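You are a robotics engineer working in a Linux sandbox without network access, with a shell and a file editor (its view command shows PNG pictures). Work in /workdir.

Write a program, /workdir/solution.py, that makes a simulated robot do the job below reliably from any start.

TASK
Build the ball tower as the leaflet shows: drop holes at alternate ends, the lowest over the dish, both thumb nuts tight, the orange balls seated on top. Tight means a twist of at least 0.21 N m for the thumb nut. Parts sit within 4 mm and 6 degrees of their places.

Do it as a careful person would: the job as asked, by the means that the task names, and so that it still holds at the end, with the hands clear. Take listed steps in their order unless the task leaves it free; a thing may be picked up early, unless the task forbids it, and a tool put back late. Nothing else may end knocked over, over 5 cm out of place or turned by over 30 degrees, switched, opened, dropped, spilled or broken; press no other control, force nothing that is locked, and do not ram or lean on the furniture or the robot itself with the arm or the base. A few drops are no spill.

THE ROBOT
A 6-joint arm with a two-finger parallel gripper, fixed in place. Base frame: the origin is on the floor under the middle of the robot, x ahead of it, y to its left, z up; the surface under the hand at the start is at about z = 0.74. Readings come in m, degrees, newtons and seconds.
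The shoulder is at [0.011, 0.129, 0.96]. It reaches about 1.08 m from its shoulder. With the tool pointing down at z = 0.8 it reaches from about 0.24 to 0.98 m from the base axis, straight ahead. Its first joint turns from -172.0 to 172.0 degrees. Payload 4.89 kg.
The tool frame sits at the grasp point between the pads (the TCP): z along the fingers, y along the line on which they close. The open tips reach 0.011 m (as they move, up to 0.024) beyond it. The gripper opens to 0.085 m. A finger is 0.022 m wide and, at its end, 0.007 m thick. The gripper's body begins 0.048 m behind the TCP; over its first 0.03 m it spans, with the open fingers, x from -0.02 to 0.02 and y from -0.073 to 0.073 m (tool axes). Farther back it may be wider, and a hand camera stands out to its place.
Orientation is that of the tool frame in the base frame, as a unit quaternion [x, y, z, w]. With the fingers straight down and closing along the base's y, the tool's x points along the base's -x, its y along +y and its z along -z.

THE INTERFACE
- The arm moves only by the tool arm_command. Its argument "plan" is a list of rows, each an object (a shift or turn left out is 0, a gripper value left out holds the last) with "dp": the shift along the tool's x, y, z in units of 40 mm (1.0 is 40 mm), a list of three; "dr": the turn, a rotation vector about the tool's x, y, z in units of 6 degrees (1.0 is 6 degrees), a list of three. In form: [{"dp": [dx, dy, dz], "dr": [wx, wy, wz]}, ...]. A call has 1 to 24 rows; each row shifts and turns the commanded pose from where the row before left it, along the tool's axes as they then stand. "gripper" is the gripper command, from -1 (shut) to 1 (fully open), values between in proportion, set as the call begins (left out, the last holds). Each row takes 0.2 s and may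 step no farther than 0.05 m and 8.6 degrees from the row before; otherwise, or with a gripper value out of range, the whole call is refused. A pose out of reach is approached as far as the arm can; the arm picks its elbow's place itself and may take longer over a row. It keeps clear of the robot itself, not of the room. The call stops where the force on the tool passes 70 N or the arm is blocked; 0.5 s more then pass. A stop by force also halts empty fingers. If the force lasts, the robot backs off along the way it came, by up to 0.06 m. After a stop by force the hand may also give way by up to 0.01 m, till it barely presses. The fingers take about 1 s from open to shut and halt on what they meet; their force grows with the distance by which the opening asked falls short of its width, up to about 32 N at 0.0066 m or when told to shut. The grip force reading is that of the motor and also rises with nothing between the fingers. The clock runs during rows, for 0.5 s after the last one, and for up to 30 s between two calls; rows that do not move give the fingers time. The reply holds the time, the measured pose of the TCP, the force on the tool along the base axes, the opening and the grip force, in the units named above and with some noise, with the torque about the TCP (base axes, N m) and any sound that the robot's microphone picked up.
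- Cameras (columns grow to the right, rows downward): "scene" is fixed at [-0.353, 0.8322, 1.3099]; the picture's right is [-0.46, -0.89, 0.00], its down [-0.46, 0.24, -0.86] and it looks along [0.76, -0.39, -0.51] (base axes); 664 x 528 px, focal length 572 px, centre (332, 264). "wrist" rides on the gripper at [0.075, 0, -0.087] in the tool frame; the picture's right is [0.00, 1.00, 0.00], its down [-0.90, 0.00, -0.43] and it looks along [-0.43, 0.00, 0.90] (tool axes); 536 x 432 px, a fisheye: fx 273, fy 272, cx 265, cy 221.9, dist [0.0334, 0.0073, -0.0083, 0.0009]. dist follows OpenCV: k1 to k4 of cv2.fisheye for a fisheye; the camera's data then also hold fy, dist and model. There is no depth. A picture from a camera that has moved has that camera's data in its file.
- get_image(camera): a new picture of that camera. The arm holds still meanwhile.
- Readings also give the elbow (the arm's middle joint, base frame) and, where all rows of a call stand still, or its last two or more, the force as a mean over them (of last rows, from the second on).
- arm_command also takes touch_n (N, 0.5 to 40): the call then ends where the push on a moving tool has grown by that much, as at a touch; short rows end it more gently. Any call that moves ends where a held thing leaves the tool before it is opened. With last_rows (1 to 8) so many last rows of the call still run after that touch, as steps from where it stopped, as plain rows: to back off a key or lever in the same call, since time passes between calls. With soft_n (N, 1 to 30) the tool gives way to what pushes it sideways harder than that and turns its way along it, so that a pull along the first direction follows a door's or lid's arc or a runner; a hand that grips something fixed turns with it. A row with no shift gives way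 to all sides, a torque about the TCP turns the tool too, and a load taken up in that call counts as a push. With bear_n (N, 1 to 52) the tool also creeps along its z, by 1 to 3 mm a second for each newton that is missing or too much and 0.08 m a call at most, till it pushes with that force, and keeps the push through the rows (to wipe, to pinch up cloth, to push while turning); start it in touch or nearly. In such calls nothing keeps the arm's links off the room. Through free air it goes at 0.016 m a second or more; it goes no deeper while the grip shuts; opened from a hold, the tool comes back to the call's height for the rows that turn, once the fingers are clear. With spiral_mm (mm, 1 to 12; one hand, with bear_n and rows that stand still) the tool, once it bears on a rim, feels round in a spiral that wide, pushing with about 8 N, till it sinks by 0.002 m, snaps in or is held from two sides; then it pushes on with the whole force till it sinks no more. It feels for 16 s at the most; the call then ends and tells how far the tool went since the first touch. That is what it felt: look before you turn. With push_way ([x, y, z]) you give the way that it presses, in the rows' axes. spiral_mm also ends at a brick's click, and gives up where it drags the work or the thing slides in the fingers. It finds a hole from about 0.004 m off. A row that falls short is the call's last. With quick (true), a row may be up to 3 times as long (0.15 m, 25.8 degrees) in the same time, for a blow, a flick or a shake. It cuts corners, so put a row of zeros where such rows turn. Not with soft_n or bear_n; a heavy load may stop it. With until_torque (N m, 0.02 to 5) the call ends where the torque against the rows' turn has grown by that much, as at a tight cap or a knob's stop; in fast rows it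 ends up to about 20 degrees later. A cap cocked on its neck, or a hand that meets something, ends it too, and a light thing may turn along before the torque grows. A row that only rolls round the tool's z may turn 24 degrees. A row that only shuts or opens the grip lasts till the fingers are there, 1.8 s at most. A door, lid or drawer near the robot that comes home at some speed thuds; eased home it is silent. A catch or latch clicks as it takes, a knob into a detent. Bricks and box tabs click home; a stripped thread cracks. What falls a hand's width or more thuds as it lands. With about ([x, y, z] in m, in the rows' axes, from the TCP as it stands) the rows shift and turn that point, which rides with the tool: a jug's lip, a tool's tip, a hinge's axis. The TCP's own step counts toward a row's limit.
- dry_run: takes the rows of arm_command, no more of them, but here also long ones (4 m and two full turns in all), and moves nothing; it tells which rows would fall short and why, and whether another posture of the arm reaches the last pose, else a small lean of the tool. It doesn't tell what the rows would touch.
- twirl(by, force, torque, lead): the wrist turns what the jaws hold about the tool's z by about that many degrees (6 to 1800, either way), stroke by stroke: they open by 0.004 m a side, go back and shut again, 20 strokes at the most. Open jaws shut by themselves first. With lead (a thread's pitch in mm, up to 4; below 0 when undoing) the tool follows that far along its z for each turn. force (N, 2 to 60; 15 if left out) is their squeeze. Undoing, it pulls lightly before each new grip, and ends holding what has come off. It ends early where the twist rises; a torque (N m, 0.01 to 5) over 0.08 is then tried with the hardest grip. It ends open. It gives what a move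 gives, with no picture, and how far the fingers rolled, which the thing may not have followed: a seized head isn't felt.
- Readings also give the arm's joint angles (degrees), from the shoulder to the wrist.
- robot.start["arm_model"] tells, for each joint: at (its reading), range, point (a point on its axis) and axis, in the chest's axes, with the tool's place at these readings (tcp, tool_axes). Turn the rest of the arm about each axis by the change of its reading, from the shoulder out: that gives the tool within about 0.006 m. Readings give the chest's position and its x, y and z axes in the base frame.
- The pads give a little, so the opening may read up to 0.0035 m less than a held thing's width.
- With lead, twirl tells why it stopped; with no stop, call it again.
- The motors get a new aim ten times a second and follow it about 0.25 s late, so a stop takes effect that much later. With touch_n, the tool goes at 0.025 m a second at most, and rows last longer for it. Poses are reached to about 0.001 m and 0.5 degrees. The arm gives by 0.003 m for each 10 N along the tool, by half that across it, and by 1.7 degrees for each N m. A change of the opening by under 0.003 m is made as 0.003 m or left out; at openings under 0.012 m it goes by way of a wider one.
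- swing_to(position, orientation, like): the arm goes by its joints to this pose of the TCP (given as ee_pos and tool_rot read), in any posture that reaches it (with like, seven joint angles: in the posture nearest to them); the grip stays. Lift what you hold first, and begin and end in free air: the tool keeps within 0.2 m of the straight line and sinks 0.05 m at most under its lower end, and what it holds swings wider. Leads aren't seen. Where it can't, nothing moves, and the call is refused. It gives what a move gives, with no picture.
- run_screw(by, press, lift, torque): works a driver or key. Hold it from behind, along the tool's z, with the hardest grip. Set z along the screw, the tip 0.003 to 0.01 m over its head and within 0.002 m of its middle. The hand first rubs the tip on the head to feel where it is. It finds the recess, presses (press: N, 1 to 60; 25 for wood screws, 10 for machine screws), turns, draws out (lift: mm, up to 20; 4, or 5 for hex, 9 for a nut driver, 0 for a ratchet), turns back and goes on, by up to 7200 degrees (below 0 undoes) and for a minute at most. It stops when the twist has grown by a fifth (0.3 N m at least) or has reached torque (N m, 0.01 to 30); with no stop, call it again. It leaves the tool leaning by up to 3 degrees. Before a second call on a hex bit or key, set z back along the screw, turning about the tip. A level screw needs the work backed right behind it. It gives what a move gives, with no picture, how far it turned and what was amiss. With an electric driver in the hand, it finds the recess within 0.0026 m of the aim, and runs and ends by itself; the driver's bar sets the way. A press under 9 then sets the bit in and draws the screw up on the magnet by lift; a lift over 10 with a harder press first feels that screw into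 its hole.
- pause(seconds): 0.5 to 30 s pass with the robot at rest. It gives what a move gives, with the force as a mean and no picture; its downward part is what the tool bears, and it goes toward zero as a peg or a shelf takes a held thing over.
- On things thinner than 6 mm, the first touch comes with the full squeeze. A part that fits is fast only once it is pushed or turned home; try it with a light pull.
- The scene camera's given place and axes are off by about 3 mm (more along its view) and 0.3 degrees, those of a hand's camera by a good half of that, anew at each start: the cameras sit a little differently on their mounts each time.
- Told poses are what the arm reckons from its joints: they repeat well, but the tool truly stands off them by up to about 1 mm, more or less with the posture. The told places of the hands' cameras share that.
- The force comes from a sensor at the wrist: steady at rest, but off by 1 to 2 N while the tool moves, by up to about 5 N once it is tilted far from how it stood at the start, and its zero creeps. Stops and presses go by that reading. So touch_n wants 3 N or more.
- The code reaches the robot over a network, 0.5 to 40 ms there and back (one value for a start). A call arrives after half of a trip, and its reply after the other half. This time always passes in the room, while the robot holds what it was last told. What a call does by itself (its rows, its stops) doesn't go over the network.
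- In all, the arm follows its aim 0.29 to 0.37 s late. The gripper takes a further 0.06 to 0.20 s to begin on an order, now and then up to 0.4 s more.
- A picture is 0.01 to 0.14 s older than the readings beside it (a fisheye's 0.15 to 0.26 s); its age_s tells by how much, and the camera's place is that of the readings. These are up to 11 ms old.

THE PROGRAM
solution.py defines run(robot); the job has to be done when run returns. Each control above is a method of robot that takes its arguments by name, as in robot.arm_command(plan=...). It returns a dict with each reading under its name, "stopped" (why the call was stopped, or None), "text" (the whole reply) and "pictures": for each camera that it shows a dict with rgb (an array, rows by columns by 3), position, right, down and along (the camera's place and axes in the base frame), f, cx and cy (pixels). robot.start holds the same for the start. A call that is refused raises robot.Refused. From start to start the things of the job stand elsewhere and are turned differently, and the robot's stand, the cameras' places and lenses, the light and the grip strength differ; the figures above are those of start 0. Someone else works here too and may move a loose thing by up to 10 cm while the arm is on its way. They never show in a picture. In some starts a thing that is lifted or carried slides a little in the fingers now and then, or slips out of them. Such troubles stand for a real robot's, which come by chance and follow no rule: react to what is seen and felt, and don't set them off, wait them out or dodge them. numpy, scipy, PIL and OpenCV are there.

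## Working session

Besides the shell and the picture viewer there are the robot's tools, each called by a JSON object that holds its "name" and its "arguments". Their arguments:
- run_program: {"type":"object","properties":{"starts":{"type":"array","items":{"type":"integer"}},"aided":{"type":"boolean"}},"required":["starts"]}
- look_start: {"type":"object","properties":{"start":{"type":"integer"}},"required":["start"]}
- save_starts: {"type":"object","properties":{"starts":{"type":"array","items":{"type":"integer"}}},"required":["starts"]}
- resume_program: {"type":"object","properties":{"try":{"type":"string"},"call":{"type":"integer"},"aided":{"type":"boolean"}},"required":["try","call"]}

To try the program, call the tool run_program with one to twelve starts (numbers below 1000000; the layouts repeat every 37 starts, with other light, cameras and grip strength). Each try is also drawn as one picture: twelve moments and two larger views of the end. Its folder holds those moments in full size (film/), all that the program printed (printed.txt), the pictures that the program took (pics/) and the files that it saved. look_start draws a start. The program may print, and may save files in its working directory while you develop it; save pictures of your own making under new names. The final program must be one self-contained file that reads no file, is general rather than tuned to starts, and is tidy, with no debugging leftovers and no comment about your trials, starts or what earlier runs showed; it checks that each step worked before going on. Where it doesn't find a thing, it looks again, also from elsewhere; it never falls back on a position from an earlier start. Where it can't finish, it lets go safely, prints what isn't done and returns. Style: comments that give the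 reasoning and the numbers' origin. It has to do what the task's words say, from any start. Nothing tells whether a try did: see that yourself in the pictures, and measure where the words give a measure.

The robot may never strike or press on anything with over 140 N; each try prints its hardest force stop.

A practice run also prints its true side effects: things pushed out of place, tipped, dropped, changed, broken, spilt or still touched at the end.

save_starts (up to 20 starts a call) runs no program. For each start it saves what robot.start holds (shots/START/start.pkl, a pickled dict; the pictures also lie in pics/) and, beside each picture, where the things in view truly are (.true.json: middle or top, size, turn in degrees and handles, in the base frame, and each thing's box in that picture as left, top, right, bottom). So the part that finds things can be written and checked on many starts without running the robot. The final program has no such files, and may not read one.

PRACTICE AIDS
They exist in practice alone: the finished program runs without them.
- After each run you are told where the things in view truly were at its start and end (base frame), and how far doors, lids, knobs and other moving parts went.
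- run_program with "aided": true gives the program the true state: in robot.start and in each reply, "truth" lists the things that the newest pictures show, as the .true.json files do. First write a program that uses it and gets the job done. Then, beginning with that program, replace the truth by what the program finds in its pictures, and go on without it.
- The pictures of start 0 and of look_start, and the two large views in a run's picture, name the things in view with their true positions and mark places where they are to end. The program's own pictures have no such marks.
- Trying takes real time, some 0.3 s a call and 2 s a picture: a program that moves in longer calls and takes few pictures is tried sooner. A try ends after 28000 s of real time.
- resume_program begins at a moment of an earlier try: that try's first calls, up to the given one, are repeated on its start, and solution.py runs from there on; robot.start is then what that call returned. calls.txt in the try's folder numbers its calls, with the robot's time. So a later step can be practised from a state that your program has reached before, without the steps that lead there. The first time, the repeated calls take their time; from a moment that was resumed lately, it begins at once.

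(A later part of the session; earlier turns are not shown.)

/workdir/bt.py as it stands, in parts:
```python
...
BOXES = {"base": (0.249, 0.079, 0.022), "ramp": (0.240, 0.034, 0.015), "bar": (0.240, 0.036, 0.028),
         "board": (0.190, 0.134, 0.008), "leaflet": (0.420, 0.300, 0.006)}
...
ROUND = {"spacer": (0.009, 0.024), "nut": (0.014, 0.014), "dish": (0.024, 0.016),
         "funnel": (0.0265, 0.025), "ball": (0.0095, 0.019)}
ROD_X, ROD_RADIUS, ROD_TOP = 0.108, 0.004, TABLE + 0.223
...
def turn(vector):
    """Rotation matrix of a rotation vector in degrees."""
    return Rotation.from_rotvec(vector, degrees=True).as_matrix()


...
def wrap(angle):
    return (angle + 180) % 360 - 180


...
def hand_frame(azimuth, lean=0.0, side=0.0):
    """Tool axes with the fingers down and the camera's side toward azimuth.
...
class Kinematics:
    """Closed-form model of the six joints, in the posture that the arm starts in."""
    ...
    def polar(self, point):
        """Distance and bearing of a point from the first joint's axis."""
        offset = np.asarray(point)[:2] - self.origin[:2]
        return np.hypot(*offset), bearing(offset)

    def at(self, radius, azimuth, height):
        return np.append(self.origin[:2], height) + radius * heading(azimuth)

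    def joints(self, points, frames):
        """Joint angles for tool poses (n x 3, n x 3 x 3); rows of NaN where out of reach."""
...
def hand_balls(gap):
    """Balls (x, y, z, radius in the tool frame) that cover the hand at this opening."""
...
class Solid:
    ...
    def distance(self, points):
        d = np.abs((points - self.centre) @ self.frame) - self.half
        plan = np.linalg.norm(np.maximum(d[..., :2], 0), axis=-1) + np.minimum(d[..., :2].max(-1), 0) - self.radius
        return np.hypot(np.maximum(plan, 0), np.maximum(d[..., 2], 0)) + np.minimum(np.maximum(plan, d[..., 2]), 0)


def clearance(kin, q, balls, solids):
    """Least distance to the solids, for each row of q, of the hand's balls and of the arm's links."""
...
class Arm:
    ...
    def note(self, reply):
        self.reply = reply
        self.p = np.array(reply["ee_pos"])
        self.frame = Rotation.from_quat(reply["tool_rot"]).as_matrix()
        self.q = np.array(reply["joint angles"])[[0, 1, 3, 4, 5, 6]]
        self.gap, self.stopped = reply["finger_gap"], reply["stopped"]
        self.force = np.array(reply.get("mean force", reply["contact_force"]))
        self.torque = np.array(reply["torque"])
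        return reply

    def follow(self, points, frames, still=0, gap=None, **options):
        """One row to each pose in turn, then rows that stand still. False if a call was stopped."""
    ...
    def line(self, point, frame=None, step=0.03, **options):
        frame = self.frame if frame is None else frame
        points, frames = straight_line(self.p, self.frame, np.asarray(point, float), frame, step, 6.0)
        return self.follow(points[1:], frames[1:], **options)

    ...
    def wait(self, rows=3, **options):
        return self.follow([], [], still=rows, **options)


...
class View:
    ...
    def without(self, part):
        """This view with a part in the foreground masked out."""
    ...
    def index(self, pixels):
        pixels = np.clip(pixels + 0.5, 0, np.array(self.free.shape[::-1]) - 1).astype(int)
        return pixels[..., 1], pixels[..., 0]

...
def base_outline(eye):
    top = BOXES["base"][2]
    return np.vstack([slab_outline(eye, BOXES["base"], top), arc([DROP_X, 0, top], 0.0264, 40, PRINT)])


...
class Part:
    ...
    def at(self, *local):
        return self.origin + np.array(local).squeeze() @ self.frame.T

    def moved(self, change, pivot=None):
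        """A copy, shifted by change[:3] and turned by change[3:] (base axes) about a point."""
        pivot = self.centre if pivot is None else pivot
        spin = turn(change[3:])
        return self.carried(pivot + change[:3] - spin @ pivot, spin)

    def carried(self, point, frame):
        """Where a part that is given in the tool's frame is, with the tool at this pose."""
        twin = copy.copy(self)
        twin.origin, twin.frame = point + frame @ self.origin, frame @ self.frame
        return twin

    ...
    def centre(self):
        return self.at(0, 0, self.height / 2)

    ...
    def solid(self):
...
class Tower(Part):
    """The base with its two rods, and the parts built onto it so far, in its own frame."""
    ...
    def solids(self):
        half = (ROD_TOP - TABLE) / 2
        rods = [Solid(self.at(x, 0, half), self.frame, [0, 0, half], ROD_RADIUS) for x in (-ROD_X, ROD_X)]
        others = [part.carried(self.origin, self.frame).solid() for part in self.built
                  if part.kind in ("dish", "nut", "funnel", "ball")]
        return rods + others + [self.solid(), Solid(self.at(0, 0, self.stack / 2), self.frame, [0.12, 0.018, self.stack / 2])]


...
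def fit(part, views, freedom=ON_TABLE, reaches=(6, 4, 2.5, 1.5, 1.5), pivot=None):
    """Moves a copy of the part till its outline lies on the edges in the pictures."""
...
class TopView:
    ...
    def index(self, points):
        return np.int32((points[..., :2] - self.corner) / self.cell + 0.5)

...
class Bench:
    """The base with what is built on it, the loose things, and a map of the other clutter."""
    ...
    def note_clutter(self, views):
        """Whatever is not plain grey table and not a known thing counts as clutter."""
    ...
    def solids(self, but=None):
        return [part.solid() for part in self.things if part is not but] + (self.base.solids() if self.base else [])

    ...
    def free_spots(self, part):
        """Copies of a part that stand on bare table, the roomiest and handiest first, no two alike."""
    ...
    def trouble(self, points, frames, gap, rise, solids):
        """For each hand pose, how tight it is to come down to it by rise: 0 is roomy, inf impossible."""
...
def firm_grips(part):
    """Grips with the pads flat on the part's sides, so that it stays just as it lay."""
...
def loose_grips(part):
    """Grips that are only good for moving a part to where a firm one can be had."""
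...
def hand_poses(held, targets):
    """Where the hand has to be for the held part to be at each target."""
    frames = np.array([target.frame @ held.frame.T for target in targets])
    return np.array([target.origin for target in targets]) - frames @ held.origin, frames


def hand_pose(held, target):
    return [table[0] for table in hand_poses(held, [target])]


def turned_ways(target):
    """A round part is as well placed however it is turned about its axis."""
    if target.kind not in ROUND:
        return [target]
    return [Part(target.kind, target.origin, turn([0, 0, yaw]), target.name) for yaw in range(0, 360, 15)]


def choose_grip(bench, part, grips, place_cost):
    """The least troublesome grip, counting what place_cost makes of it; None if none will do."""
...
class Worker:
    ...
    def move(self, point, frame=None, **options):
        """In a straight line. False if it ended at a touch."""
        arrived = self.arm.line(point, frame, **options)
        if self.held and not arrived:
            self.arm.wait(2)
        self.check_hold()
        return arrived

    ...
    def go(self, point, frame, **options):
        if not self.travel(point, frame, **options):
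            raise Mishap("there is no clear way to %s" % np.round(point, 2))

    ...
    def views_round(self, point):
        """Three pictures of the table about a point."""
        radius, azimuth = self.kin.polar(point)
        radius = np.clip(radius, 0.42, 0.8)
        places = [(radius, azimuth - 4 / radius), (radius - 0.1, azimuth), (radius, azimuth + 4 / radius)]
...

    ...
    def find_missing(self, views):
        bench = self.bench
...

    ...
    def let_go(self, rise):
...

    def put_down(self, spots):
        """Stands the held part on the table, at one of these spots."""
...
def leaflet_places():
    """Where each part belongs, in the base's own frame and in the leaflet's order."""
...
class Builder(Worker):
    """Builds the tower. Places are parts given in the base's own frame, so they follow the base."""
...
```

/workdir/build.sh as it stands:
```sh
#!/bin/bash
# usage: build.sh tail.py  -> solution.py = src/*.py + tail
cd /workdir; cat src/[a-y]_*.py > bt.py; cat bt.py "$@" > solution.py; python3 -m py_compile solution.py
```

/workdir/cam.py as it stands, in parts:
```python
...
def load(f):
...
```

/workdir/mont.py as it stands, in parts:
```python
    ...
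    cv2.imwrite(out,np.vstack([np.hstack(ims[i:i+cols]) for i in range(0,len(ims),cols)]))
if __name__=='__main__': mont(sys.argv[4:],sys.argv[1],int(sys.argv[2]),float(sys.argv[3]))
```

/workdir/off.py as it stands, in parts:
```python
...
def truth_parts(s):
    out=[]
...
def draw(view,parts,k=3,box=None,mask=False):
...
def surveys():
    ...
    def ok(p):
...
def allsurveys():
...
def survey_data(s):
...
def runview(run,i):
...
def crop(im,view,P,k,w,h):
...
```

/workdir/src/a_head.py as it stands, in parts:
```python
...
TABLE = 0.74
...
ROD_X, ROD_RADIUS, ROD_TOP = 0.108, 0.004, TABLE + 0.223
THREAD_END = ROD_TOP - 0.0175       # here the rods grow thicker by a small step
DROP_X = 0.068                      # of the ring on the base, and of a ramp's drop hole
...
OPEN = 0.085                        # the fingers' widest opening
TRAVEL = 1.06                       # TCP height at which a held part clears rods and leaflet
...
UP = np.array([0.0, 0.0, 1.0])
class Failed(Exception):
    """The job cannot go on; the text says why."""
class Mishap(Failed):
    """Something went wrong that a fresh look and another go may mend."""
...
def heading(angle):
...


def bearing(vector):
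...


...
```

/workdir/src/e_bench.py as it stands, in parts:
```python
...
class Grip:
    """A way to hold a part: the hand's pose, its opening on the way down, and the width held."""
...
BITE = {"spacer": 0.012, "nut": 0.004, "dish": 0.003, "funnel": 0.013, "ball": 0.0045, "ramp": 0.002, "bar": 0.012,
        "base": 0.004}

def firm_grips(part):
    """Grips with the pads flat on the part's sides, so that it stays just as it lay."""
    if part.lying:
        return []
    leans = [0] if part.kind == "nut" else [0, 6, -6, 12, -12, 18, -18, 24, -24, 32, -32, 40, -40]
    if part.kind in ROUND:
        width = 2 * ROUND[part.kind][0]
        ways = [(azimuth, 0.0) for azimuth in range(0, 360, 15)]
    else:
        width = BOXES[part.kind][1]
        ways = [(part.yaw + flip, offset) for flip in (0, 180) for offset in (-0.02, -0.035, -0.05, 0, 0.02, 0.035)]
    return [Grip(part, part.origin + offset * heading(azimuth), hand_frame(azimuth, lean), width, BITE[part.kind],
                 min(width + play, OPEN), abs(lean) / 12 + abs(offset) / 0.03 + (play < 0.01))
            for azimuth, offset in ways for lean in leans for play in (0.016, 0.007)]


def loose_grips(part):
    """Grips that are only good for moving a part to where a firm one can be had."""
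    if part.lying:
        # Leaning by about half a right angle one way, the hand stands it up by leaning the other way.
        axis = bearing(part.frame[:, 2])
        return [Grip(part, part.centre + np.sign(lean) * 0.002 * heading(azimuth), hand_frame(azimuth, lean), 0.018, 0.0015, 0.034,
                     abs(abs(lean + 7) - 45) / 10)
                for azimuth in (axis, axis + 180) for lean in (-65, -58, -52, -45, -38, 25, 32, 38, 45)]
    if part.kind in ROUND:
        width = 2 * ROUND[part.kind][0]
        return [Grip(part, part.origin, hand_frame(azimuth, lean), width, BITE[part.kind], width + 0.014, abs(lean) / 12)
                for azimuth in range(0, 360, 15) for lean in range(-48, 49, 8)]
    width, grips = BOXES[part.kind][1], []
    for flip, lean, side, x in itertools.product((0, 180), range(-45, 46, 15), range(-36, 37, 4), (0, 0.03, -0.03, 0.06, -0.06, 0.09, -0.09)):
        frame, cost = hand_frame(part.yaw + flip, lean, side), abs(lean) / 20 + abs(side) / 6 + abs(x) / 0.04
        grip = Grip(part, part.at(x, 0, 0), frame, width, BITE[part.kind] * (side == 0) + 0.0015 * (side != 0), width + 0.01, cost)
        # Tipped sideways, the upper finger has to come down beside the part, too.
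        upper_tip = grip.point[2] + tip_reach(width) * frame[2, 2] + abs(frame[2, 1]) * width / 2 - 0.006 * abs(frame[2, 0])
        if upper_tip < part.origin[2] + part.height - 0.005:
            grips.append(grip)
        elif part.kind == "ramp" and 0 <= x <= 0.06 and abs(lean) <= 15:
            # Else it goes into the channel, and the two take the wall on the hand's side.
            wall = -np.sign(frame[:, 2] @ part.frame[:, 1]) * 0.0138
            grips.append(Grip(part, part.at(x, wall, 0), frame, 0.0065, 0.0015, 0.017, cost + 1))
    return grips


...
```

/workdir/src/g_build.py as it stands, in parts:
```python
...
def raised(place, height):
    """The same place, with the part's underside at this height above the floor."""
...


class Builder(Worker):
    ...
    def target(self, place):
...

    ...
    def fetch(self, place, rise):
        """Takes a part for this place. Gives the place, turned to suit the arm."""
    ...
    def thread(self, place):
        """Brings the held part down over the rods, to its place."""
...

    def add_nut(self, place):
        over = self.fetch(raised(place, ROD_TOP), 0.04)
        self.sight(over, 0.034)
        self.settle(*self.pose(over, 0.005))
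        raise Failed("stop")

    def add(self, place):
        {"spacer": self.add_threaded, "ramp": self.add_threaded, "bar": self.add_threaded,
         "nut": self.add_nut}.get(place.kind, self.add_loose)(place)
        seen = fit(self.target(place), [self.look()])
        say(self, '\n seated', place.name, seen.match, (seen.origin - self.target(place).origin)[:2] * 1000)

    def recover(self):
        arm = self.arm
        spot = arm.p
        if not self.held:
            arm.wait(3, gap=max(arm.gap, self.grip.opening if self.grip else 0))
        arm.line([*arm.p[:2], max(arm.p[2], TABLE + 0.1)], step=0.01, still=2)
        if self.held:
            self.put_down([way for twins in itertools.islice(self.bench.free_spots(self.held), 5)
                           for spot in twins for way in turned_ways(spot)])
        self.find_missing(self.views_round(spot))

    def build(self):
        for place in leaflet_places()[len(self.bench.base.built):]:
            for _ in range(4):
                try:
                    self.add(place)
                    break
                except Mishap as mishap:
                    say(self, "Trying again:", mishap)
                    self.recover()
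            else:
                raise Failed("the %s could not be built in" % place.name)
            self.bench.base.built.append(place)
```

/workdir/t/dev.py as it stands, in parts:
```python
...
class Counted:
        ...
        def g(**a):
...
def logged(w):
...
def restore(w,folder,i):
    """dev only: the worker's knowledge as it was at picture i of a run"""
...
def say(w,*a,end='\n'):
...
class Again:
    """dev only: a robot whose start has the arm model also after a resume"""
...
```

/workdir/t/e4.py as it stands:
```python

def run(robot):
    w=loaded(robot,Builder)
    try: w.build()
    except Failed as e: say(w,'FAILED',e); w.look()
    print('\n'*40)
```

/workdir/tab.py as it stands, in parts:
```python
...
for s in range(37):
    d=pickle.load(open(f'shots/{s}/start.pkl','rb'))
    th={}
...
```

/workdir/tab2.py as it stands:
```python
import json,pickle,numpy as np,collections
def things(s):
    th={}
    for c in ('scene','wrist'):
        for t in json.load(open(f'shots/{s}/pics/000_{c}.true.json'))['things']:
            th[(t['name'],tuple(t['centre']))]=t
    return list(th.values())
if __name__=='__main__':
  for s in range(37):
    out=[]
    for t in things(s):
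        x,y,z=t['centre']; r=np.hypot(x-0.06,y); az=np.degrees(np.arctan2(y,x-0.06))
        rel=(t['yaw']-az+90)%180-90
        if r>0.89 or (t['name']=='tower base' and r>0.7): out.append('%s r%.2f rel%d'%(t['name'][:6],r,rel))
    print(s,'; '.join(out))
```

```bash
cd /workdir && cat > t/e8.py <<'E'

def run(robot):
    w=restore(logged(Builder(Again(robot))),'/workdir/runs/023_start39',63); arm=w.arm
    z0=.9907-.00017; h=lambda t:print(t,'%.1f'%((arm.p[2]-z0)*1000),arm.force,arm.gap,arm.torque[2],arm.q[5],arm.reply['time_s'],arm.stopped or '')
    w.held=None
    for i in range(3):
        r=arm.note(w.robot.twirl(by=1800,force=30,torque=0.25,lead=.5)); print(r['text'].split('chest axes')[1][54:].replace('\n','; '),end=' '); h('tw')
        if r['stopped']: break
    for T,sp in((.25,2),(.25,8),(.3,2),(.3,8),(.35,8),(.35,20),(.4,8),(.4,20),(.5,20)):
        arm.wait(3,gap=.038)
        n=int((arm.q[5]+60)/20)
        if n>0: arm.follow([arm.p]*n,arm.frame@turn(np.arange(1,n+1)[:,None]*[0,0,-20]),still=2)
        arm.wait(5,gap=0); q0=arm.q[5]; g=arm.reply['grasp_force']
        r=arm.note(w.robot.arm_command(plan=[{'dr':[0,0,sp/6]}]*min(24,int(100/sp)),until_torque=T)); print(T,sp,'turned %.0f'%(arm.q[5]-q0),g,arm.torque[2],bool(arm.stopped))
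E
./build.sh t/dev.py t/e8.py
```

```text
(no output)
```

{"name": "resume_program", "arguments": {"try": "025_start39", "call": 333, "aided": true}}

```text
start 39: the program ran to its end; ended at 941 s after 38 calls; force stops 0; side effects: tower nut2 is still touched; picture: runs/029_start39/film.png
truly, at the start (base frame, m): tower base middle [0.369, 0.372, 0.851], turned -123.0 degrees; catch dish middle [0.307, 0.831, 0.748], turned 79.0 degrees; metal spacer middle [0.224, 0.467, 0.752], turned -144.0 degrees; metal spacer middle [0.521, 0.509, 0.752], turned -179.0 degrees; red tower ramp middle [0.716, 0.264, 0.747], turned -47.0 degrees; metal spacer middle [0.468, 0.645, 0.752], turned -132.0 degrees; metal spacer middle [0.592, 0.44, 0.752], turned 78.0 degrees; yellow tower ramp middle [0.793, 0.445, 0.747], turned 133.0 degrees; metal spacer middle [0.285, 0.616, 0.76], turned 119.0 degrees; metal spacer middle [0.158, 0.699, 0.752], turned -131.0 degrees; green tower ramp middle [0.578, 0.279, 0.747], turned 141.0 degrees; metal spacer middle [0.353, 0.493, 0.752], turned 37.0 degrees; metal spacer middle [0.119, 0.8, 0.752], turned 25.0 degrees; blue tower ramp middle [0.751, 0.368, 0.747], turned 132.0 degrees; top bar middle [0.678, 0.568, 0.754], turned 38.0 degrees; orange ball middle [0.245, 0.523, 0.749], turned -13.0 degrees
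truly, at the end (base frame, m): tower base middle [0.369, 0.372, 0.852], turned -124.0 degrees; catch dish middle [0.333, 0.315, 0.769], turned 169.0 degrees; metal spacer middle [0.429, 0.462, 0.773], turned -157.0 degrees; metal spacer middle [0.309, 0.282, 0.812], turned -149.0 degrees; red tower ramp middle [0.369, 0.372, 0.792], turned -123.0 degrees; metal spacer middle [0.429, 0.462, 0.89], turned -128.0 degrees; metal spacer middle [0.429, 0.463, 0.851], turned 95.0 degrees; yellow tower ramp middle [0.369, 0.373, 0.831], turned 56.0 degrees; metal spacer middle [0.429, 0.462, 0.812], turned 84.0 degrees; metal spacer middle [0.31, 0.283, 0.851], turned -119.0 degrees; green tower ramp middle [0.369, 0.373, 0.87], turned -123.0 degrees; metal spacer middle [0.31, 0.282, 0.773], turned 51.0 degrees; metal spacer middle [0.31, 0.282, 0.89], turned -28.0 degrees; blue tower ramp middle [0.369, 0.372, 0.909], turned 56.0 degrees; top bar middle [0.369, 0.373, 0.931], turned -124.0 degrees; orange ball middle [0.245, 0.523, 0.749], turned -13.0 degrees
fingers rolled: 1060.0; strokes: 7 tw -19.4 [ 0.04 -0.35 -0.38] 0.0412 -0.01 153.4 841.5 
fingers rolled: 8.0; strokes: 2; stopped: the twist at the wrist rose to the torque asked for tw -19.4 [ 0.1  -0.57  0.81] 0.0416 0.0 -0.9 863.6 the twist at the wrist rose to the torque asked for
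0.25 2 turned 11 21.9 -0.1 True
0.25 8 turned 23 21.7 -0.12 True
0.3 2 turned 26 21.5 -0.04 True
0.3 8 turned 96 21.6 0.15 False
0.35 8 turned 96 22.4 0.24 False
0.35 20 turned 100 22.0 0.29 False
0.4 8 turned 96 21.9 0.12 False
0.4 20 turned 100 21.2 0.13 False
0.5 20 turned 100 21.9 0.08 False
```

```bash
cd /workdir
cat > /tmp/n1.py <<'E'
import sys; sys.path.insert(0,'/workdir')
from off import *
ims=[]
b0=runview('023',58).base
V=[]
for i in (58,59):
    v=runview('023',i); h=fit(v.held,[v]); v2=v.without(v.held); V.append(v2)
    ims.append(draw(v2,[b0],2,mask=True)[:700,150:950])
for name,b in (('all',fit(b0,V)),('0',fit(b0,V[:1])),('1',fit(b0,V[1:]))): print(name,(b.origin-b0.origin)*1000,b.yaw-b0.yaw,b.match)
b0.rods_only=True
for name,b in (('all',fit(b0,V)),('0',fit(b0,V[:1])),('1',fit(b0,V[1:]))): print(name,(b.origin-b0.origin)*1000,b.yaw-b0.yaw,b.match)
cv2.imwrite('/workdir/v/a.png',np.hstack(ims))
E
python3 /tmp/n1.py
```

```text
all [ 0.72 -1.65  0.  ] -0.11023364841349803 0.863345298587347
0 [ 0.82 -1.77  0.  ] 0.036689098982805035 0.875352987322976
1 [ 0.69 -1.46  0.  ] -0.25362939617861 0.862992839423841
all [ 0.82 -1.8   0.  ] 0.019479775633215013 0.8149117421870632
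0 [ 0.2  -1.37  0.  ] -0.3145924810589662 0.8078768874433812
1 [ 0.82 -1.65  0.  ] -0.12987237700264131 0.7849690118530193
```

View /workdir/v/a.png

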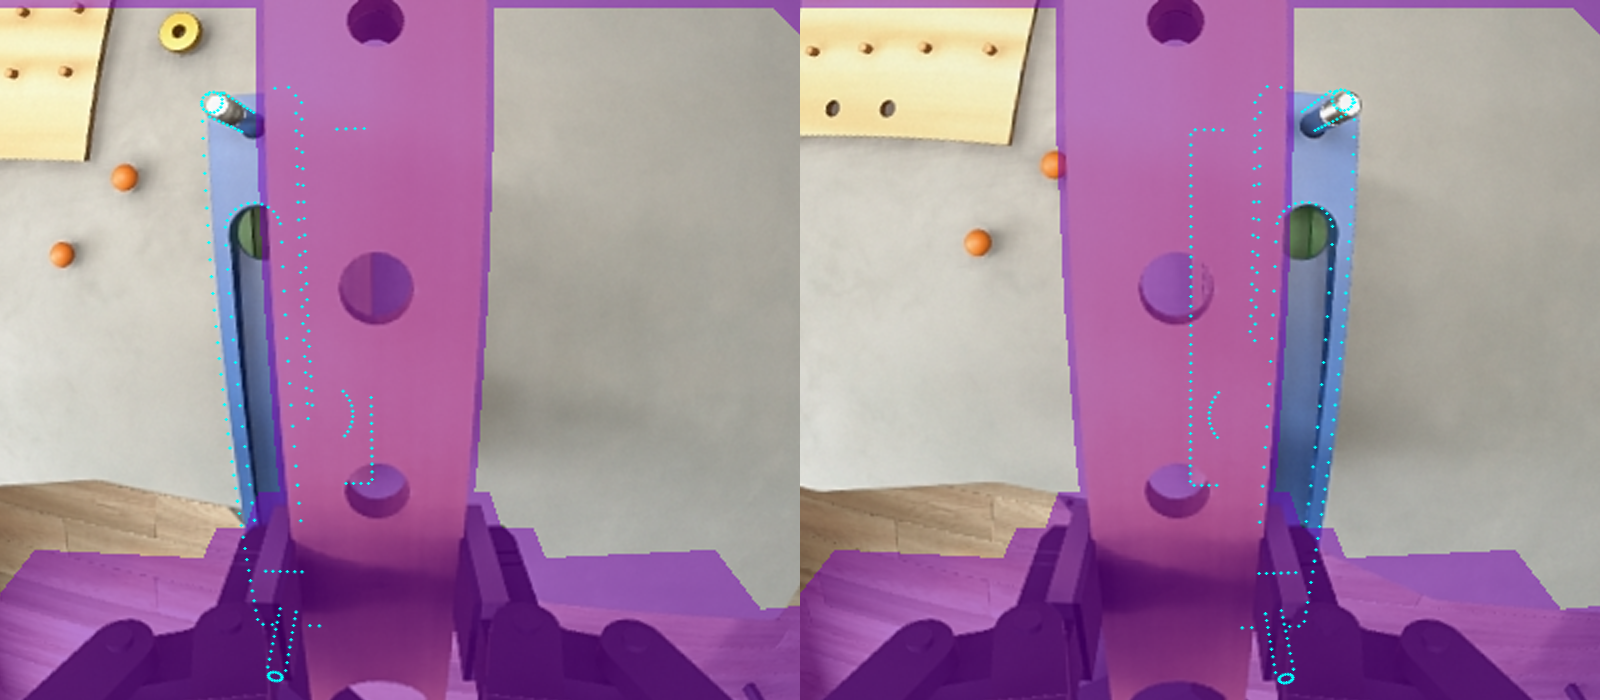

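```bash
cd /workdir && cat > /tmp/n2.py <<'E'
import sys; sys.path.insert(0,'/workdir')
from off import *
out=[]
for s in range(37):
    st=pickle.load(open(f'shots/{s}/start.pkl','rb')); kin=Kinematics(st); b=[p for p in truth_parts(s) if p.kind=='base'][0]
    out.append((round(max(kin.polar(b.at(x,0,0))[0] for x in(-ROD_X,ROD_X)),3),s,round(float(abs(wrap(2*(b.yaw-kin.polar(b.origin)[1])))/2))))
print(sorted(out)[::-1][:12])
for z in (.98,.9955,1.0245):
    r=.8
    while not np.isnan(kin.joints(kin.at(r,0,z),hand_frame(180))[0,0]): r+=.001
    print(z,round(r,3))
P=leaflet_places()
seat=[3,7,11,16,20,24,29,33,37,42,46,50,55,60]
for pl,i in zip(P,seat):
    v=runview('023',i); u=runview('023',i-1); u=u.without(u.held); t=pl.carried(v.base.origin,v.base.frame)
    a,b=fit(t,[v]),fit(t,[u]); nx=P[P.index(pl)+1+(pl.kind=='spacer' and pl.origin[0]>0)]
    c=fit(t.moved(np.array([0,0,.039,0,0,0])),[v])
    print(pl.name,'%.2f %.1f | absent %.2f %.1f | higher %.2f %.1f'%(a.match,np.linalg.norm(a.origin-t.origin)*1000,b.match,np.linalg.norm(b.origin-t.origin)*1000,c.match,np.hypot(*(c.origin-t.origin)[:2])*1000))
E
python3 /tmp/n2.py
```

```text
[(np.float64(0.902), 12, 21), (np.float64(0.9), 16, 8), (np.float64(0.853), 1, 1), (np.float64(0.761), 36, 5), (np.float64(0.759), 22, 15), (np.float64(0.758), 23, 85), (np.float64(0.747), 9, 3), (np.float64(0.734), 4, 90), (np.float64(0.731), 8, 85), (np.float64(0.725), 27, 55), (np.float64(0.725), 15, 5), (np.float64(0.709), 34, 80)]
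0.98 0.883
0.9955 0.877
1.0245 0.866
dish 0.69 0.6 | absent 0.46 1.8 | higher 0.41 3.5
spacer 0.67 0.3 | absent 0.24 1.6 | higher 0.38 1.5
spacer 0.72 0.7 | absent 0.28 0.5 | higher 0.32 0.7
red 0.77 1.0 | absent 0.25 4.7 | higher 0.23 0.8
spacer 0.63 0.7 | absent 0.23 1.1 | higher 0.29 0.7
spacer 0.61 1.2 | absent 0.23 0.9 | higher 0.29 0.7
yellow 0.82 0.6 | absent 0.36 1.7 | higher 0.14 1.1
spacer 0.51 0.8 | absent 0.24 0.4 | higher 0.25 0.6
spacer 0.62 0.2 | absent 0.21 0.3 | higher 0.26 0.8
green 0.71 0.1 | absent 0.27 0.8 | higher 0.15 0.4
spacer 0.51 1.0 | absent 0.19 0.8 | higher 0.23 0.8
spacer 0.57 0.5 | absent 0.19 0.2 | higher 0.32 1.1
blue 0.78 0.5 | absent 0.17 3.7 | higher 0.25 0.6
bar 0.71 1.1 | absent 0.12 3.3 | higher 0.04 1.5
```

```bash
cd /workdir && python3 - <<'E'
p='/workdir/src/g_build.py'; s=open(p).read()
a=s.index('    def add_nut(self'); 
s=s[:a]+'''    def add_nut(self, place):
        """The nut slides over the rod's tip down to the thread, and is twirled from there."""
        arm, start = self.arm, raised(place, THREAD_START)
        self.thread(self.fetch(start, 0.018))
        nut, self.held = self.held, None
        arm.wait(3, gap=self.grip.opening)
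        # Twirling turns about the tool's axis, so that has to be the rod's. The pads centre the nut one way.
        frame = hand_frame(bearing(arm.frame[:, 0]))
        self.move(arm.p + nut.centre[0] * frame[:, 0], frame, still=2)
        seated, rolled = self.target(place).origin[2] + self.grip.held.origin[2], 0
        # The pads slip at about 0.3 N m, so the last try asks for little more than is needed.
        for torque in (0.26, 0.26, 0.26, 0.26, 0.225, 0.225):
            lead = np.clip((arm.p[2] - seated) * 1000 / 3, 0.01, PITCH)
            reply = arm.note(self.robot.twirl(by=1080, force=30, torque=torque, lead=float(lead)))
            rolled += reply["fingers rolled"]
            say(self, '\\n  twirl', rolled, (arm.p[2] - seated) * 1000, arm.stopped, end=' ')
            if arm.stopped:
                break
        tight = "torque asked" in (arm.stopped or "")
        self.let_go(0.04)
        if not tight:
            raise Failed("a thumb nut does not come tight")

    def add(self, place):
        {"spacer": self.add_threaded, "ramp": self.add_threaded, "bar": self.add_threaded,
         "nut": self.add_nut}.get(place.kind, self.add_loose)(place)
        seen = fit(self.target(place), [self.look()])
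        say(self, '\\n seated', place.name, seen.match, (seen.origin - self.target(place).origin)[:2] * 1000)

    def bring_base_in(self):
        """Nuts are twirled with the hand upright, which it cannot be beyond 0.865 m. So a base that
        stands too far off is drawn nearer, by less than the 5 cm that things may move."""
        arm, bench, base = self.arm, self.bench, self.bench.base

        def far_rod(tower):
            return max(self.kin.polar(tower.at(x, 0, 0))[0] for x in (-ROD_X, ROD_X))

        def margin(change):
            edges = np.vstack([base.moved(t * change).at(base_outline(UP)[:, :3]) for t in (0.5, 1)])
            return bench.margin(edges, [part.solid() for part in bench.things]).min()

        if far_rod(base) < 0.86:
            return
        azimuth = self.kin.polar(base.origin)[1]
        changes = [np.append(-pull * heading(azimuth + skew), [0, 0, spin])
                   for pull in (0.03, 0.037, 0.044) for skew in range(-40, 41, 10) for spin in range(-20, 21, 5)]
        change = min(changes, key=lambda change: far_rod(base.moved(change)) + 10 * max(0, 0.004 - margin(change)))
        say(self, 'base', change * [1000, 1000, 1, 1, 1, 1], margin(change), far_rod(base.moved(change)))
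        goal = base.moved(change)
        others = [part.solid() for part in bench.things]
        grip = choose_grip(bench, base, firm_grips(base),
                           lambda held, gap: bench.trouble(*hand_poses(held, [goal]), gap, 0.22, others + goal.solids())[0])
        if grip is None:
            raise Failed("the base stands too far off, and the hand cannot get at it")
        self.go(grip.point + 0.12 * UP, grip.frame, gap=OPEN)
        bench.base = fit(base, [self.look()])
        point, frame = hand_pose(grip.held, bench.base)
        if bench.base.match < 0.4 or not self.move(point, frame, step=0.005, touch_n=7):
            raise Mishap("the base is not where it was")
        arm.wait(4, gap=grip.width - 0.007)
        self.move(*hand_pose(grip.held, goal), step=0.004, still=2)
        arm.wait(4, gap=OPEN)
        self.move(arm.p + 0.12 * UP, step=0.015, still=3)
        bench.base = fit(goal, [self.look()])
        say(self, 'base', bench.base.match, (bench.base.origin - goal.origin) * 1000)

    def recover(self):
        arm = self.arm
        spot = arm.p
        if not self.held:
            arm.wait(3, gap=max(arm.gap, self.grip.opening if self.grip else 0))
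        arm.line([*arm.p[:2], max(arm.p[2], TABLE + 0.1)], step=0.01, still=2)
        if self.held:
            self.put_down([way for twins in itertools.islice(self.bench.free_spots(self.held), 5)
                           for spot in twins for way in turned_ways(spot)])
        self.find_missing(self.views_round(spot))

    def build(self):
        self.bring_base_in()
        for place in leaflet_places()[len(self.bench.base.built):]:
            for _ in range(4):
                try:
                    self.add(place)
                    break
                except Mishap as mishap:
                    say(self, "Trying again:", mishap)
                    self.recover()
            else:
                raise Failed("the %s could not be built in" % place.name)
            self.bench.base.built.append(place)
'''
open(p,'w').write(s)
p='/workdir/src/a_head.py'; s=open(p).read()
s=s.replace('THREAD_END =','PITCH = 1.25                        # of an M8 thread, in mm\nTHREAD_START = ROD_TOP - 0.011      # a nut slides on till its underside is here\nTHREAD_END =')
open(p,'w').write(s)
E
./build.sh t/dev.py t/e4.py
cat > mock.py <<'E'
"""Planning only: an ideal robot and ideal eyes, on saved surveys."""
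import sys,time,off,bt
from off import *
class Refused(Exception): pass
class Fake:
    Refused=Refused
    def __init__(s,st):
        s.start=st; s.kin=Kinematics(st); s.p=np.array(st['ee_pos']); s.F=Rotation.from_quat(st['tool_rot']).as_matrix(); s.gap=.085; s.t=0; s.w=None; s.worst=(1,1); s.n=0; s.q=None; s.notes=[]
    def reply(s,stopped=None):
        q=s.q if s.q is not None else s.kin.joints(s.p,s.F)[0]; s.n+=1
        return {'ee_pos':s.p.copy(),'tool_rot':Rotation.from_matrix(s.F).as_quat(),'joint angles':np.insert(q,2,0),'finger_gap':max(s.gap,s.w.grip.width) if s.w.grip else s.gap,'stopped':stopped,'contact_force':[0,0,0],'torque':[0,0,0],'time_s':s.t,'fingers rolled':1080}
    def arm_command(s,plan,gripper=None,**k):
        if gripper is not None: s.gap=(gripper+1)/2*.085
        Q=[]
        for r in plan:
            dp=np.array(r.get('dp',[0,0,0]))*.04; dr=np.array(r.get('dr',[0,0,0]))*6
            if np.linalg.norm(dp)>.05 or np.linalg.norm(dr)>8.6: s.notes.append('REFUSED')
            s.p=s.p+s.F@dp; s.F=s.F@turn(dr); s.t+=.2; q=s.kin.joints(s.p,s.F)[0]
            if np.isnan(q[0]): s.notes.append('short@'+s.w.now)
            else: s.q=q; Q.append(q)
        s.t+=.5
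        if Q:
            h,a=clearance(s.kin,np.array(Q),hand_balls(max(s.gap,s.w.grip.width if s.w.grip else 0)),s.w.bench.base.solids()[:2]+[p.solid() for p in s.w.bench.things if p.kind=='leaflet'])
            if min(h.min(),a.min())<.002: s.notes.append('near %.0f/%.0f@%s'%(h.min()*1000,a.min()*1000,s.w.now))
        return s.reply()
    def twirl(s,**k): s.t+=150; s.p=s.p-.007*UP; return s.reply('the torque asked for')
class V:
    def without(s,p): return s
def same(part,*a,**k):
    r=part.moved(np.zeros(6)); r.match=1; return r
def play(s,verbose=False):
    Vs,F=survey_data(s); st=pickle.load(open(f'shots/{s%37}/start.pkl','rb')); r=Fake(st); w=Builder(r); r.w=w; w.now='start'
    w.bench.base=Tower([p for p in F if p.kind=='base'][0]); w.bench.things=[p for p in F if p.kind!='base']; w.bench.note_clutter(Vs)
    def look():
        v=V(); v.tcp,v.frame=w.arm.p,w.arm.frame; return v
    w.look=look; keep=bt.fit,bt.refit,bt.find; bt.fit=bt.refit=same; bt.find=lambda *a,**k:[]
    def say(w,*a,**k):
        if a[0] in('base','Trying again:'): r.notes.append(' '.join(map(str,a)))
    bt.say=say
    take=w.take; add=w.add
    def t(part,grip):
        z=grip.frame[:,2]; lean=np.degrees(np.arcsin(grip.frame[2,0])); side=np.degrees(np.arcsin(grip.frame[2,1]))
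        if verbose or abs(lean)>20 or abs(side)>1 or part.lying: r.notes.append('%s%s(%.0f,%.0f%s)'%(part.name[:4],'L'*int(part.lying),lean,side,'W'*(grip.width<.01)))
        take(part,grip)
    def a(place): w.now=place.name[:4]; add(place)
    pd=w.put_down
    def p(*a): r.notes.append('down'); pd(*a)
    w.take,w.add,w.put_down=t,a,p; t0=time.time(); w.arm.line([*w.arm.p[:2],TRAVEL])
    try: w.build(); res='ok'
    except Failed as e: res='FAILED '+str(e)
    finally: bt.fit,bt.refit,bt.find=keep
    notes=[n for i,n in enumerate(r.notes) if n not in r.notes[max(0,i-1):i]]
    print(s,'L%d'%(s%37),res,'%.0fs cpu%.0f'%(r.t,time.time()-t0),*notes,flush=True); return w
if __name__=='__main__':
    for s in (map(int,sys.argv[1:]) if sys.argv[1:] else sorted(allsurveys(),key=lambda s:s%37)): play(s)
E
timeout 550 python3 mock.py 2>&1 | cut -c1-400
```

```text
0 L0 ok 1033s cpu5 spacL(45,0) down
38 L1 ok 1034s cpu6 bar(0,-20) down
39 L2 ok 1002s cpu4 down
40 L3 ok 1032s cpu5 nut(24,0) down
41 L4 ok 1067s cpu5 bar(-30,-24) down
5 L5 ok 1032s cpu7 yell(0,20W) down spacL(52,0) down bar(24,0)
43 L6 ok 1062s cpu7 red(0,8) down
44 L7 ok 1019s cpu5 spacL(52,0) down
8 L8 ok 1075s cpu7 spacL(45,0) down bar(-30,-24) down
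9 L9 ok 1076s cpu8 red(0,28W) down spacL(52,0) down bar(0,12) down
47 L10 FAILED no spacer is to be seen 505s cpu3
48 L11 ok 1068s cpu6 yell(0,24W) down spacL(-32,0) down
12 L12 FAILED the base stands too far off, and the hand cannot get at it 1s cpu0 base [-43.62  -5.77  -0.     0.     0.    20.  ] 0.006513257412419163 0.8453505435180787
13 L13 ok 999s cpu5 nut(24,0) down
52 L15 ok 1014s cpu6 bar(15,19) down
16 L16 FAILED the base stands too far off, and the hand cannot get at it 1s cpu0 base [-33.54 -28.48  -0.     0.     0.    20.  ] 0.016332277366372744 0.8466589778261601
57 L20 ok 1027s cpu6 dish(-24,0) bar(-32,0) down
58 L21 ok 1066s cpu6 bar(-30,21) down
59 L22 ok 1058s cpu7 yell(-15,12W) down
60 L23 ok 1091s cpu7 yell(0,8) down bar(45,22) down funn(-40,0)
61 L24 ok 1014s cpu5 red(15,4) down
30 L30 ok 1032s cpu7 yell(0,24W) down
```

```bash
cd /workdir && cat > /tmp/n3.py <<'E'
import sys; sys.path.insert(0,'/workdir')
from off import *
for s in (12,16):
    Vs,F=survey_data(s); st=pickle.load(open(f'shots/{s%37}/start.pkl','rb')); kin=Kinematics(st); b=Bench(kin)
    b.base=Tower([p for p in F if p.kind=='base'][0]); b.things=[p for p in F if p.kind!='base']; b.note_clutter(Vs)
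    G=[g for g in firm_grips(b.base)][::2]
    P,Fr=np.array([g.point for g in G]),np.array([g.frame for g in G]); q=kin.joints(P,Fr); ok=~np.isnan(q[:,0])
    h,a=clearance(kin,q[ok],hand_balls(.085),b.solids()); print(s,ok.sum(),np.sort(h)[-5:]*1000,np.sort(a)[-5:]*1000, np.sort(np.minimum(h,a))[-5:]*1000)
    c=b.trouble(P,Fr,.085,.06,b.solids()); print(np.sort(c)[:5])
    h,a=clearance(kin,q[ok],hand_balls(.085),b.base.solids()); print(np.sort(np.minimum(h,a))[-5:]*1000)
    print([(p.name,round(min(b.base.solid().distance(p.at(x*(p.kind in BOXES),0,.005)) for x in np.linspace(-.11,.11,9))*1000), (b.base.origin-p.origin)[:2]@b.base.frame[:2,:2]*-1000) for p in b.things if b.base.solid().distance(p.centre)<.09])
E
python3 /tmp/n3.py
```

```text
12 133 [2.5 2.5 2.5 2.5 2.5] [ 6.36  8.5  21.32 21.32 36.35] [-0.17  0.27  0.32  0.52  1.09]
[inf inf inf inf inf]
[-0.17  0.27  0.32  0.52  1.09]
[('green', 61, array([187.66,  -3.39]))]
16 133 [2.5 2.5 2.5 2.5 2.5] [10.5  12.25 18.91 18.91 33.92] [2.31 2.5  2.5  2.5  2.5 ]
[4.29 5.46 6.03  inf  inf]
[2.31 2.5  2.5  2.5  2.5 ]
[('nut', 70, array([  38.99, -109.62])), ('spacer', 41, array([140.24, -77.19])), ('spacer', 87, array([-112.5 , -126.24])), ('spacer', 60, array([-23.67, -99.09])), ('spacer', 73, array([  78.4 , -112.49]))]
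```

```bash
cd /workdir && python3 - <<'E'
p='/workdir/src/e_bench.py'; s=open(p).read()
a=s.index('def firm_grips'); b=s.index('def loose_grips')
s=s[:a]+'''def firm_grips(part):
    """Grips with the pads flat on the part's sides, so that it stays just as it lay."""
    if part.lying:
        return []
    leans = [0] if part.kind == "nut" else [0, 6, -6, 12, -12, 18, -18, 24, -24, 32, -32, 40, -40, 48, -48]
    if part.kind in ROUND:
        width = 2 * ROUND[part.kind][0]
        ways = [(azimuth, 0.0) for azimuth in range(0, 360, 15)]
    else:
        # Long parts are carried by their middle. The base is only dragged, so an end will do.
        offsets = (0, 0.11, -0.11) if part.kind == "base" else (-0.02, -0.035, -0.05, 0, 0.02, 0.035)
        width = BOXES[part.kind][1]
        ways = [(part.yaw + flip, offset) for flip in (0, 180) for offset in offsets]
    return [Grip(part, part.origin + offset * heading(azimuth), hand_frame(azimuth, lean), width, BITE[part.kind],
                 min(width + play, OPEN), abs(lean) / 12 + min(abs(offset) / 0.03, 2) + (play < 0.01))
            for azimuth, offset in ways for lean in leans for play in (0.016, 0.007)]


'''+s[b:]
open(p,'w').write(s)
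p='/workdir/src/g_build.py'; s=open(p).read()
s=s.replace('''far_rod(base.moved(change)) + 10 * max(0, 0.004 - margin(change)))''','''far_rod(base.moved(change)) + abs(change[5]) / 1000
                     + 10 * max(0, 0.004 - margin(change)))''')
s=s.replace('gap, 0.22, others + goal.solids())[0])','gap, 0.12, others + goal.solids())[0])')
open(p,'w').write(s)
E
./build.sh t/dev.py t/e4.py; timeout 550 python3 mock.py 12 16 2>&1 | cut -c1-400
cat > t/e8.py <<'E'

def run(robot):
    w=restore(logged(Builder(Again(robot))),'/workdir/runs/023_start39',60); arm=w.arm
    w.bench.base.built=leaflet_places()[:14]
    try: w.build()
    except Failed as e: say(w,'FAILED',e); w.look()
E
./build.sh t/dev.py t/e8.py; sed -n 299,303p runs/023_start39/calls.txt
```

```text
12 L12 ok 1048s cpu8 base [-43.62  -5.77  -0.     0.     0.     0.  ] 0.007711630617800357 0.8621657297749402 base 1 [0. 0. 0.] bar(0,20) down
16 L16 FAILED the spacer lies where the hand cannot get at it 442s cpu3 base [-33.54 -28.48  -0.     0.     0.     0.  ] 0.01697056274847714 0.8564813093940951 base 1 [0. 0. 0.]
299 640.4 s arm_command
300 640.4 s get_image
301 643.8 s arm_command
302 646.8 s arm_command
303 650.1 s arm_command
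```

{"name": "resume_program", "arguments": {"try": "023_start39", "call": 300, "aided": true}}

```text
start 39: the program ran to its end; ended at 1174 s after 116 calls; force stops 0; side effects: none; picture: runs/030_start39/film.png
truly, at the start (base frame, m): tower base middle [0.369, 0.372, 0.851], turned -123.0 degrees; catch dish middle [0.307, 0.831, 0.748], turned 79.0 degrees; metal spacer middle [0.224, 0.467, 0.752], turned -144.0 degrees; metal spacer middle [0.521, 0.509, 0.752], turned -179.0 degrees; red tower ramp middle [0.716, 0.264, 0.747], turned -47.0 degrees; metal spacer middle [0.468, 0.645, 0.752], turned -132.0 degrees; metal spacer middle [0.592, 0.44, 0.752], turned 78.0 degrees; yellow tower ramp middle [0.793, 0.445, 0.747], turned 133.0 degrees; metal spacer middle [0.285, 0.616, 0.76], turned 119.0 degrees; metal spacer middle [0.158, 0.699, 0.752], turned -131.0 degrees; green tower ramp middle [0.578, 0.279, 0.747], turned 141.0 degrees; metal spacer middle [0.353, 0.493, 0.752], turned 37.0 degrees; metal spacer middle [0.119, 0.8, 0.752], turned 25.0 degrees; blue tower ramp middle [0.751, 0.368, 0.747], turned 132.0 degrees; top bar middle [0.678, 0.568, 0.754], turned 38.0 degrees; orange ball middle [0.245, 0.523, 0.749], turned -13.0 degrees
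truly, at the end (base frame, m): tower base middle [0.369, 0.372, 0.851], turned -123.0 degrees; catch dish middle [0.332, 0.315, 0.769], turned 169.0 degrees; metal spacer middle [0.429, 0.462, 0.773], turned -157.0 degrees; metal spacer middle [0.309, 0.282, 0.812], turned -149.0 degrees; red tower ramp middle [0.369, 0.372, 0.792], turned -123.0 degrees; metal spacer middle [0.429, 0.462, 0.89], turned -128.0 degrees; metal spacer middle [0.428, 0.463, 0.851], turned 95.0 degrees; yellow tower ramp middle [0.369, 0.373, 0.831], turned 57.0 degrees; metal spacer middle [0.429, 0.462, 0.812], turned 84.0 degrees; metal spacer middle [0.31, 0.282, 0.851], turned -119.0 degrees; green tower ramp middle [0.369, 0.373, 0.87], turned -123.0 degrees; metal spacer middle [0.31, 0.282, 0.773], turned 51.0 degrees; metal spacer middle [0.31, 0.282, 0.89], turned -28.0 degrees; blue tower ramp middle [0.369, 0.372, 0.909], turned 57.0 degrees; top bar middle [0.369, 0.373, 0.931], turned -123.0 degrees; orange ball middle [0.381, 0.391, 0.951], turned -28.0 degrees
sight 0.78 [-0.55  2.03] settle 0 [-0.27  0.21] 0.0 
   down 0.13 [0.05 0.34 0.49] False 
  twirl 1060.0 4.62 None 
  twirl 1960.0 1.72 None 
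  twirl 2162.0 2.02 the twist at the wrist rose to the torque asked for 
 seated nut 0.44 [-0.4  -0.08] | t844 c24 v3
sight 0.74 [ 0.16 -0.25] settle 2 [-0.09 -0.25] 0.0 
   down 0.34 [-0.16 -0.11  0.34] False 
  twirl 1050.0 2.62 None 
  twirl 1950.0 0.72 None 
  twirl 2158.0 0.42 the twist at the wrist rose to the torque asked for 
 seated nut 0.59 [-1.03 -0.5 ] | t1076 c63 v9
sight 0.72 [-0.74  0.36] rest -2.55 | t1105 c78 v12

 seated ball 0.62 [-0.22 -0.41] | t1109 c81 v13
sight 0.64 [0.47 0.61] rest -2.35 | t1137 c96 v16

 seated ball 0.7 [-0.73 -0.88] | t1141 c99 v17
sight 0.71 [-0.21 -0.87] rest 7.27 | t1170 c113 v20

 seated funnel 0.42 [0.27 0.74] | t1174 c116 v21
```

```bash
cd /workdir && cat > /tmp/n4.py <<'E'
import sys; sys.path.insert(0,'/workdir')
from off import *
s=16
Vs,F=survey_data(s); st=pickle.load(open(f'shots/{s%37}/start.pkl','rb')); kin=Kinematics(st); b=Bench(kin)
b.base=Tower([p for p in F if p.kind=='base'][0]); b.things=[p for p in F if p.kind!='base']; b.note_clutter(Vs)
for p in b.things:
    if p.lying:
        print(p.centre,kin.polar(p.centre),bearing(p.frame[:,2]),[(o.name,round(float(o.solid().distance(p.centre))*1000)) for o in b.things+[b.base] if o is not p and o.solid().distance(p.centre)<.1])
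        G=loose_grips(p); P,Fr=np.array([g.point for g in G]),np.array([g.frame for g in G]); q=kin.joints(P,Fr); 
        h,a=clearance(kin,np.nan_to_num(q),hand_balls(.034),b.solids(p)); print(np.c_[h*1000,a*1000,q[:,2],q[:,5]].round().T); print(b.trouble(P,Fr,.034,.06,b.solids(p)))
E
python3 /tmp/n4.py
```

```text
[0.44 0.79 0.75] (np.float64(0.8733049640261717), np.float64(64.15340766377994)) 53.000000000000014 [('board', 21), ('dish', 55)]
[[963. 963. 963. 963. 963. 963. 963. 963. 963. 963. 963. 963. 963. 963.   5.   4.   4.   3.]
 [370. 370. 370. 370. 370. 370. 370. 370. 370. 370. 370. 370. 370. 370. 101. 103.  91.  59.]
 [ nan  nan  nan  nan  nan  nan  nan  nan  nan  nan  nan  nan  nan  nan  72.  77.  80.  83.]
 [ nan  nan  nan  nan  nan  nan  nan  nan  nan  nan  nan  nan  nan  nan   2.   2.   2.   2.]]
[ inf  inf  inf  inf  inf  inf  inf  inf  inf  inf  inf  inf  inf  inf 0.56 0.81 1.1  1.65]
```

```bash
cd /workdir
cat > /tmp/n1.py <<'E'
import sys; sys.path.insert(0,'/workdir')
from off import *
ims=[]
for i in (18,19,20,21):
    v=runview('030',i); im=draw(v,[v.held] if v.held else [],2); ims.append(crop(im,v,v.tcp+.04*v.frame[:,2],2,600,480))
cv2.imwrite('/workdir/v/a.png',np.vstack([np.hstack(ims[:2]),np.hstack(ims[2:])]))
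im=cv2.imread('/workdir/runs/030_start39/film.png'); cv2.imwrite('/workdir/v/b.png',cv2.resize(im[600:1000,60:580],None,fx=2.5,fy=2.5,interpolation=cv2.INTER_CUBIC))
E
python3 /tmp/n1.py; ls runs/030_start39/film
```

```text
00_0s.png
01_41s.png
02_79s.png
03_116s.png
04_165s.png
05_232s.png
06_364s.png
07_505s.png
08_658s.png
09_850s.png
10_1037s.png
11_1174s.png
```

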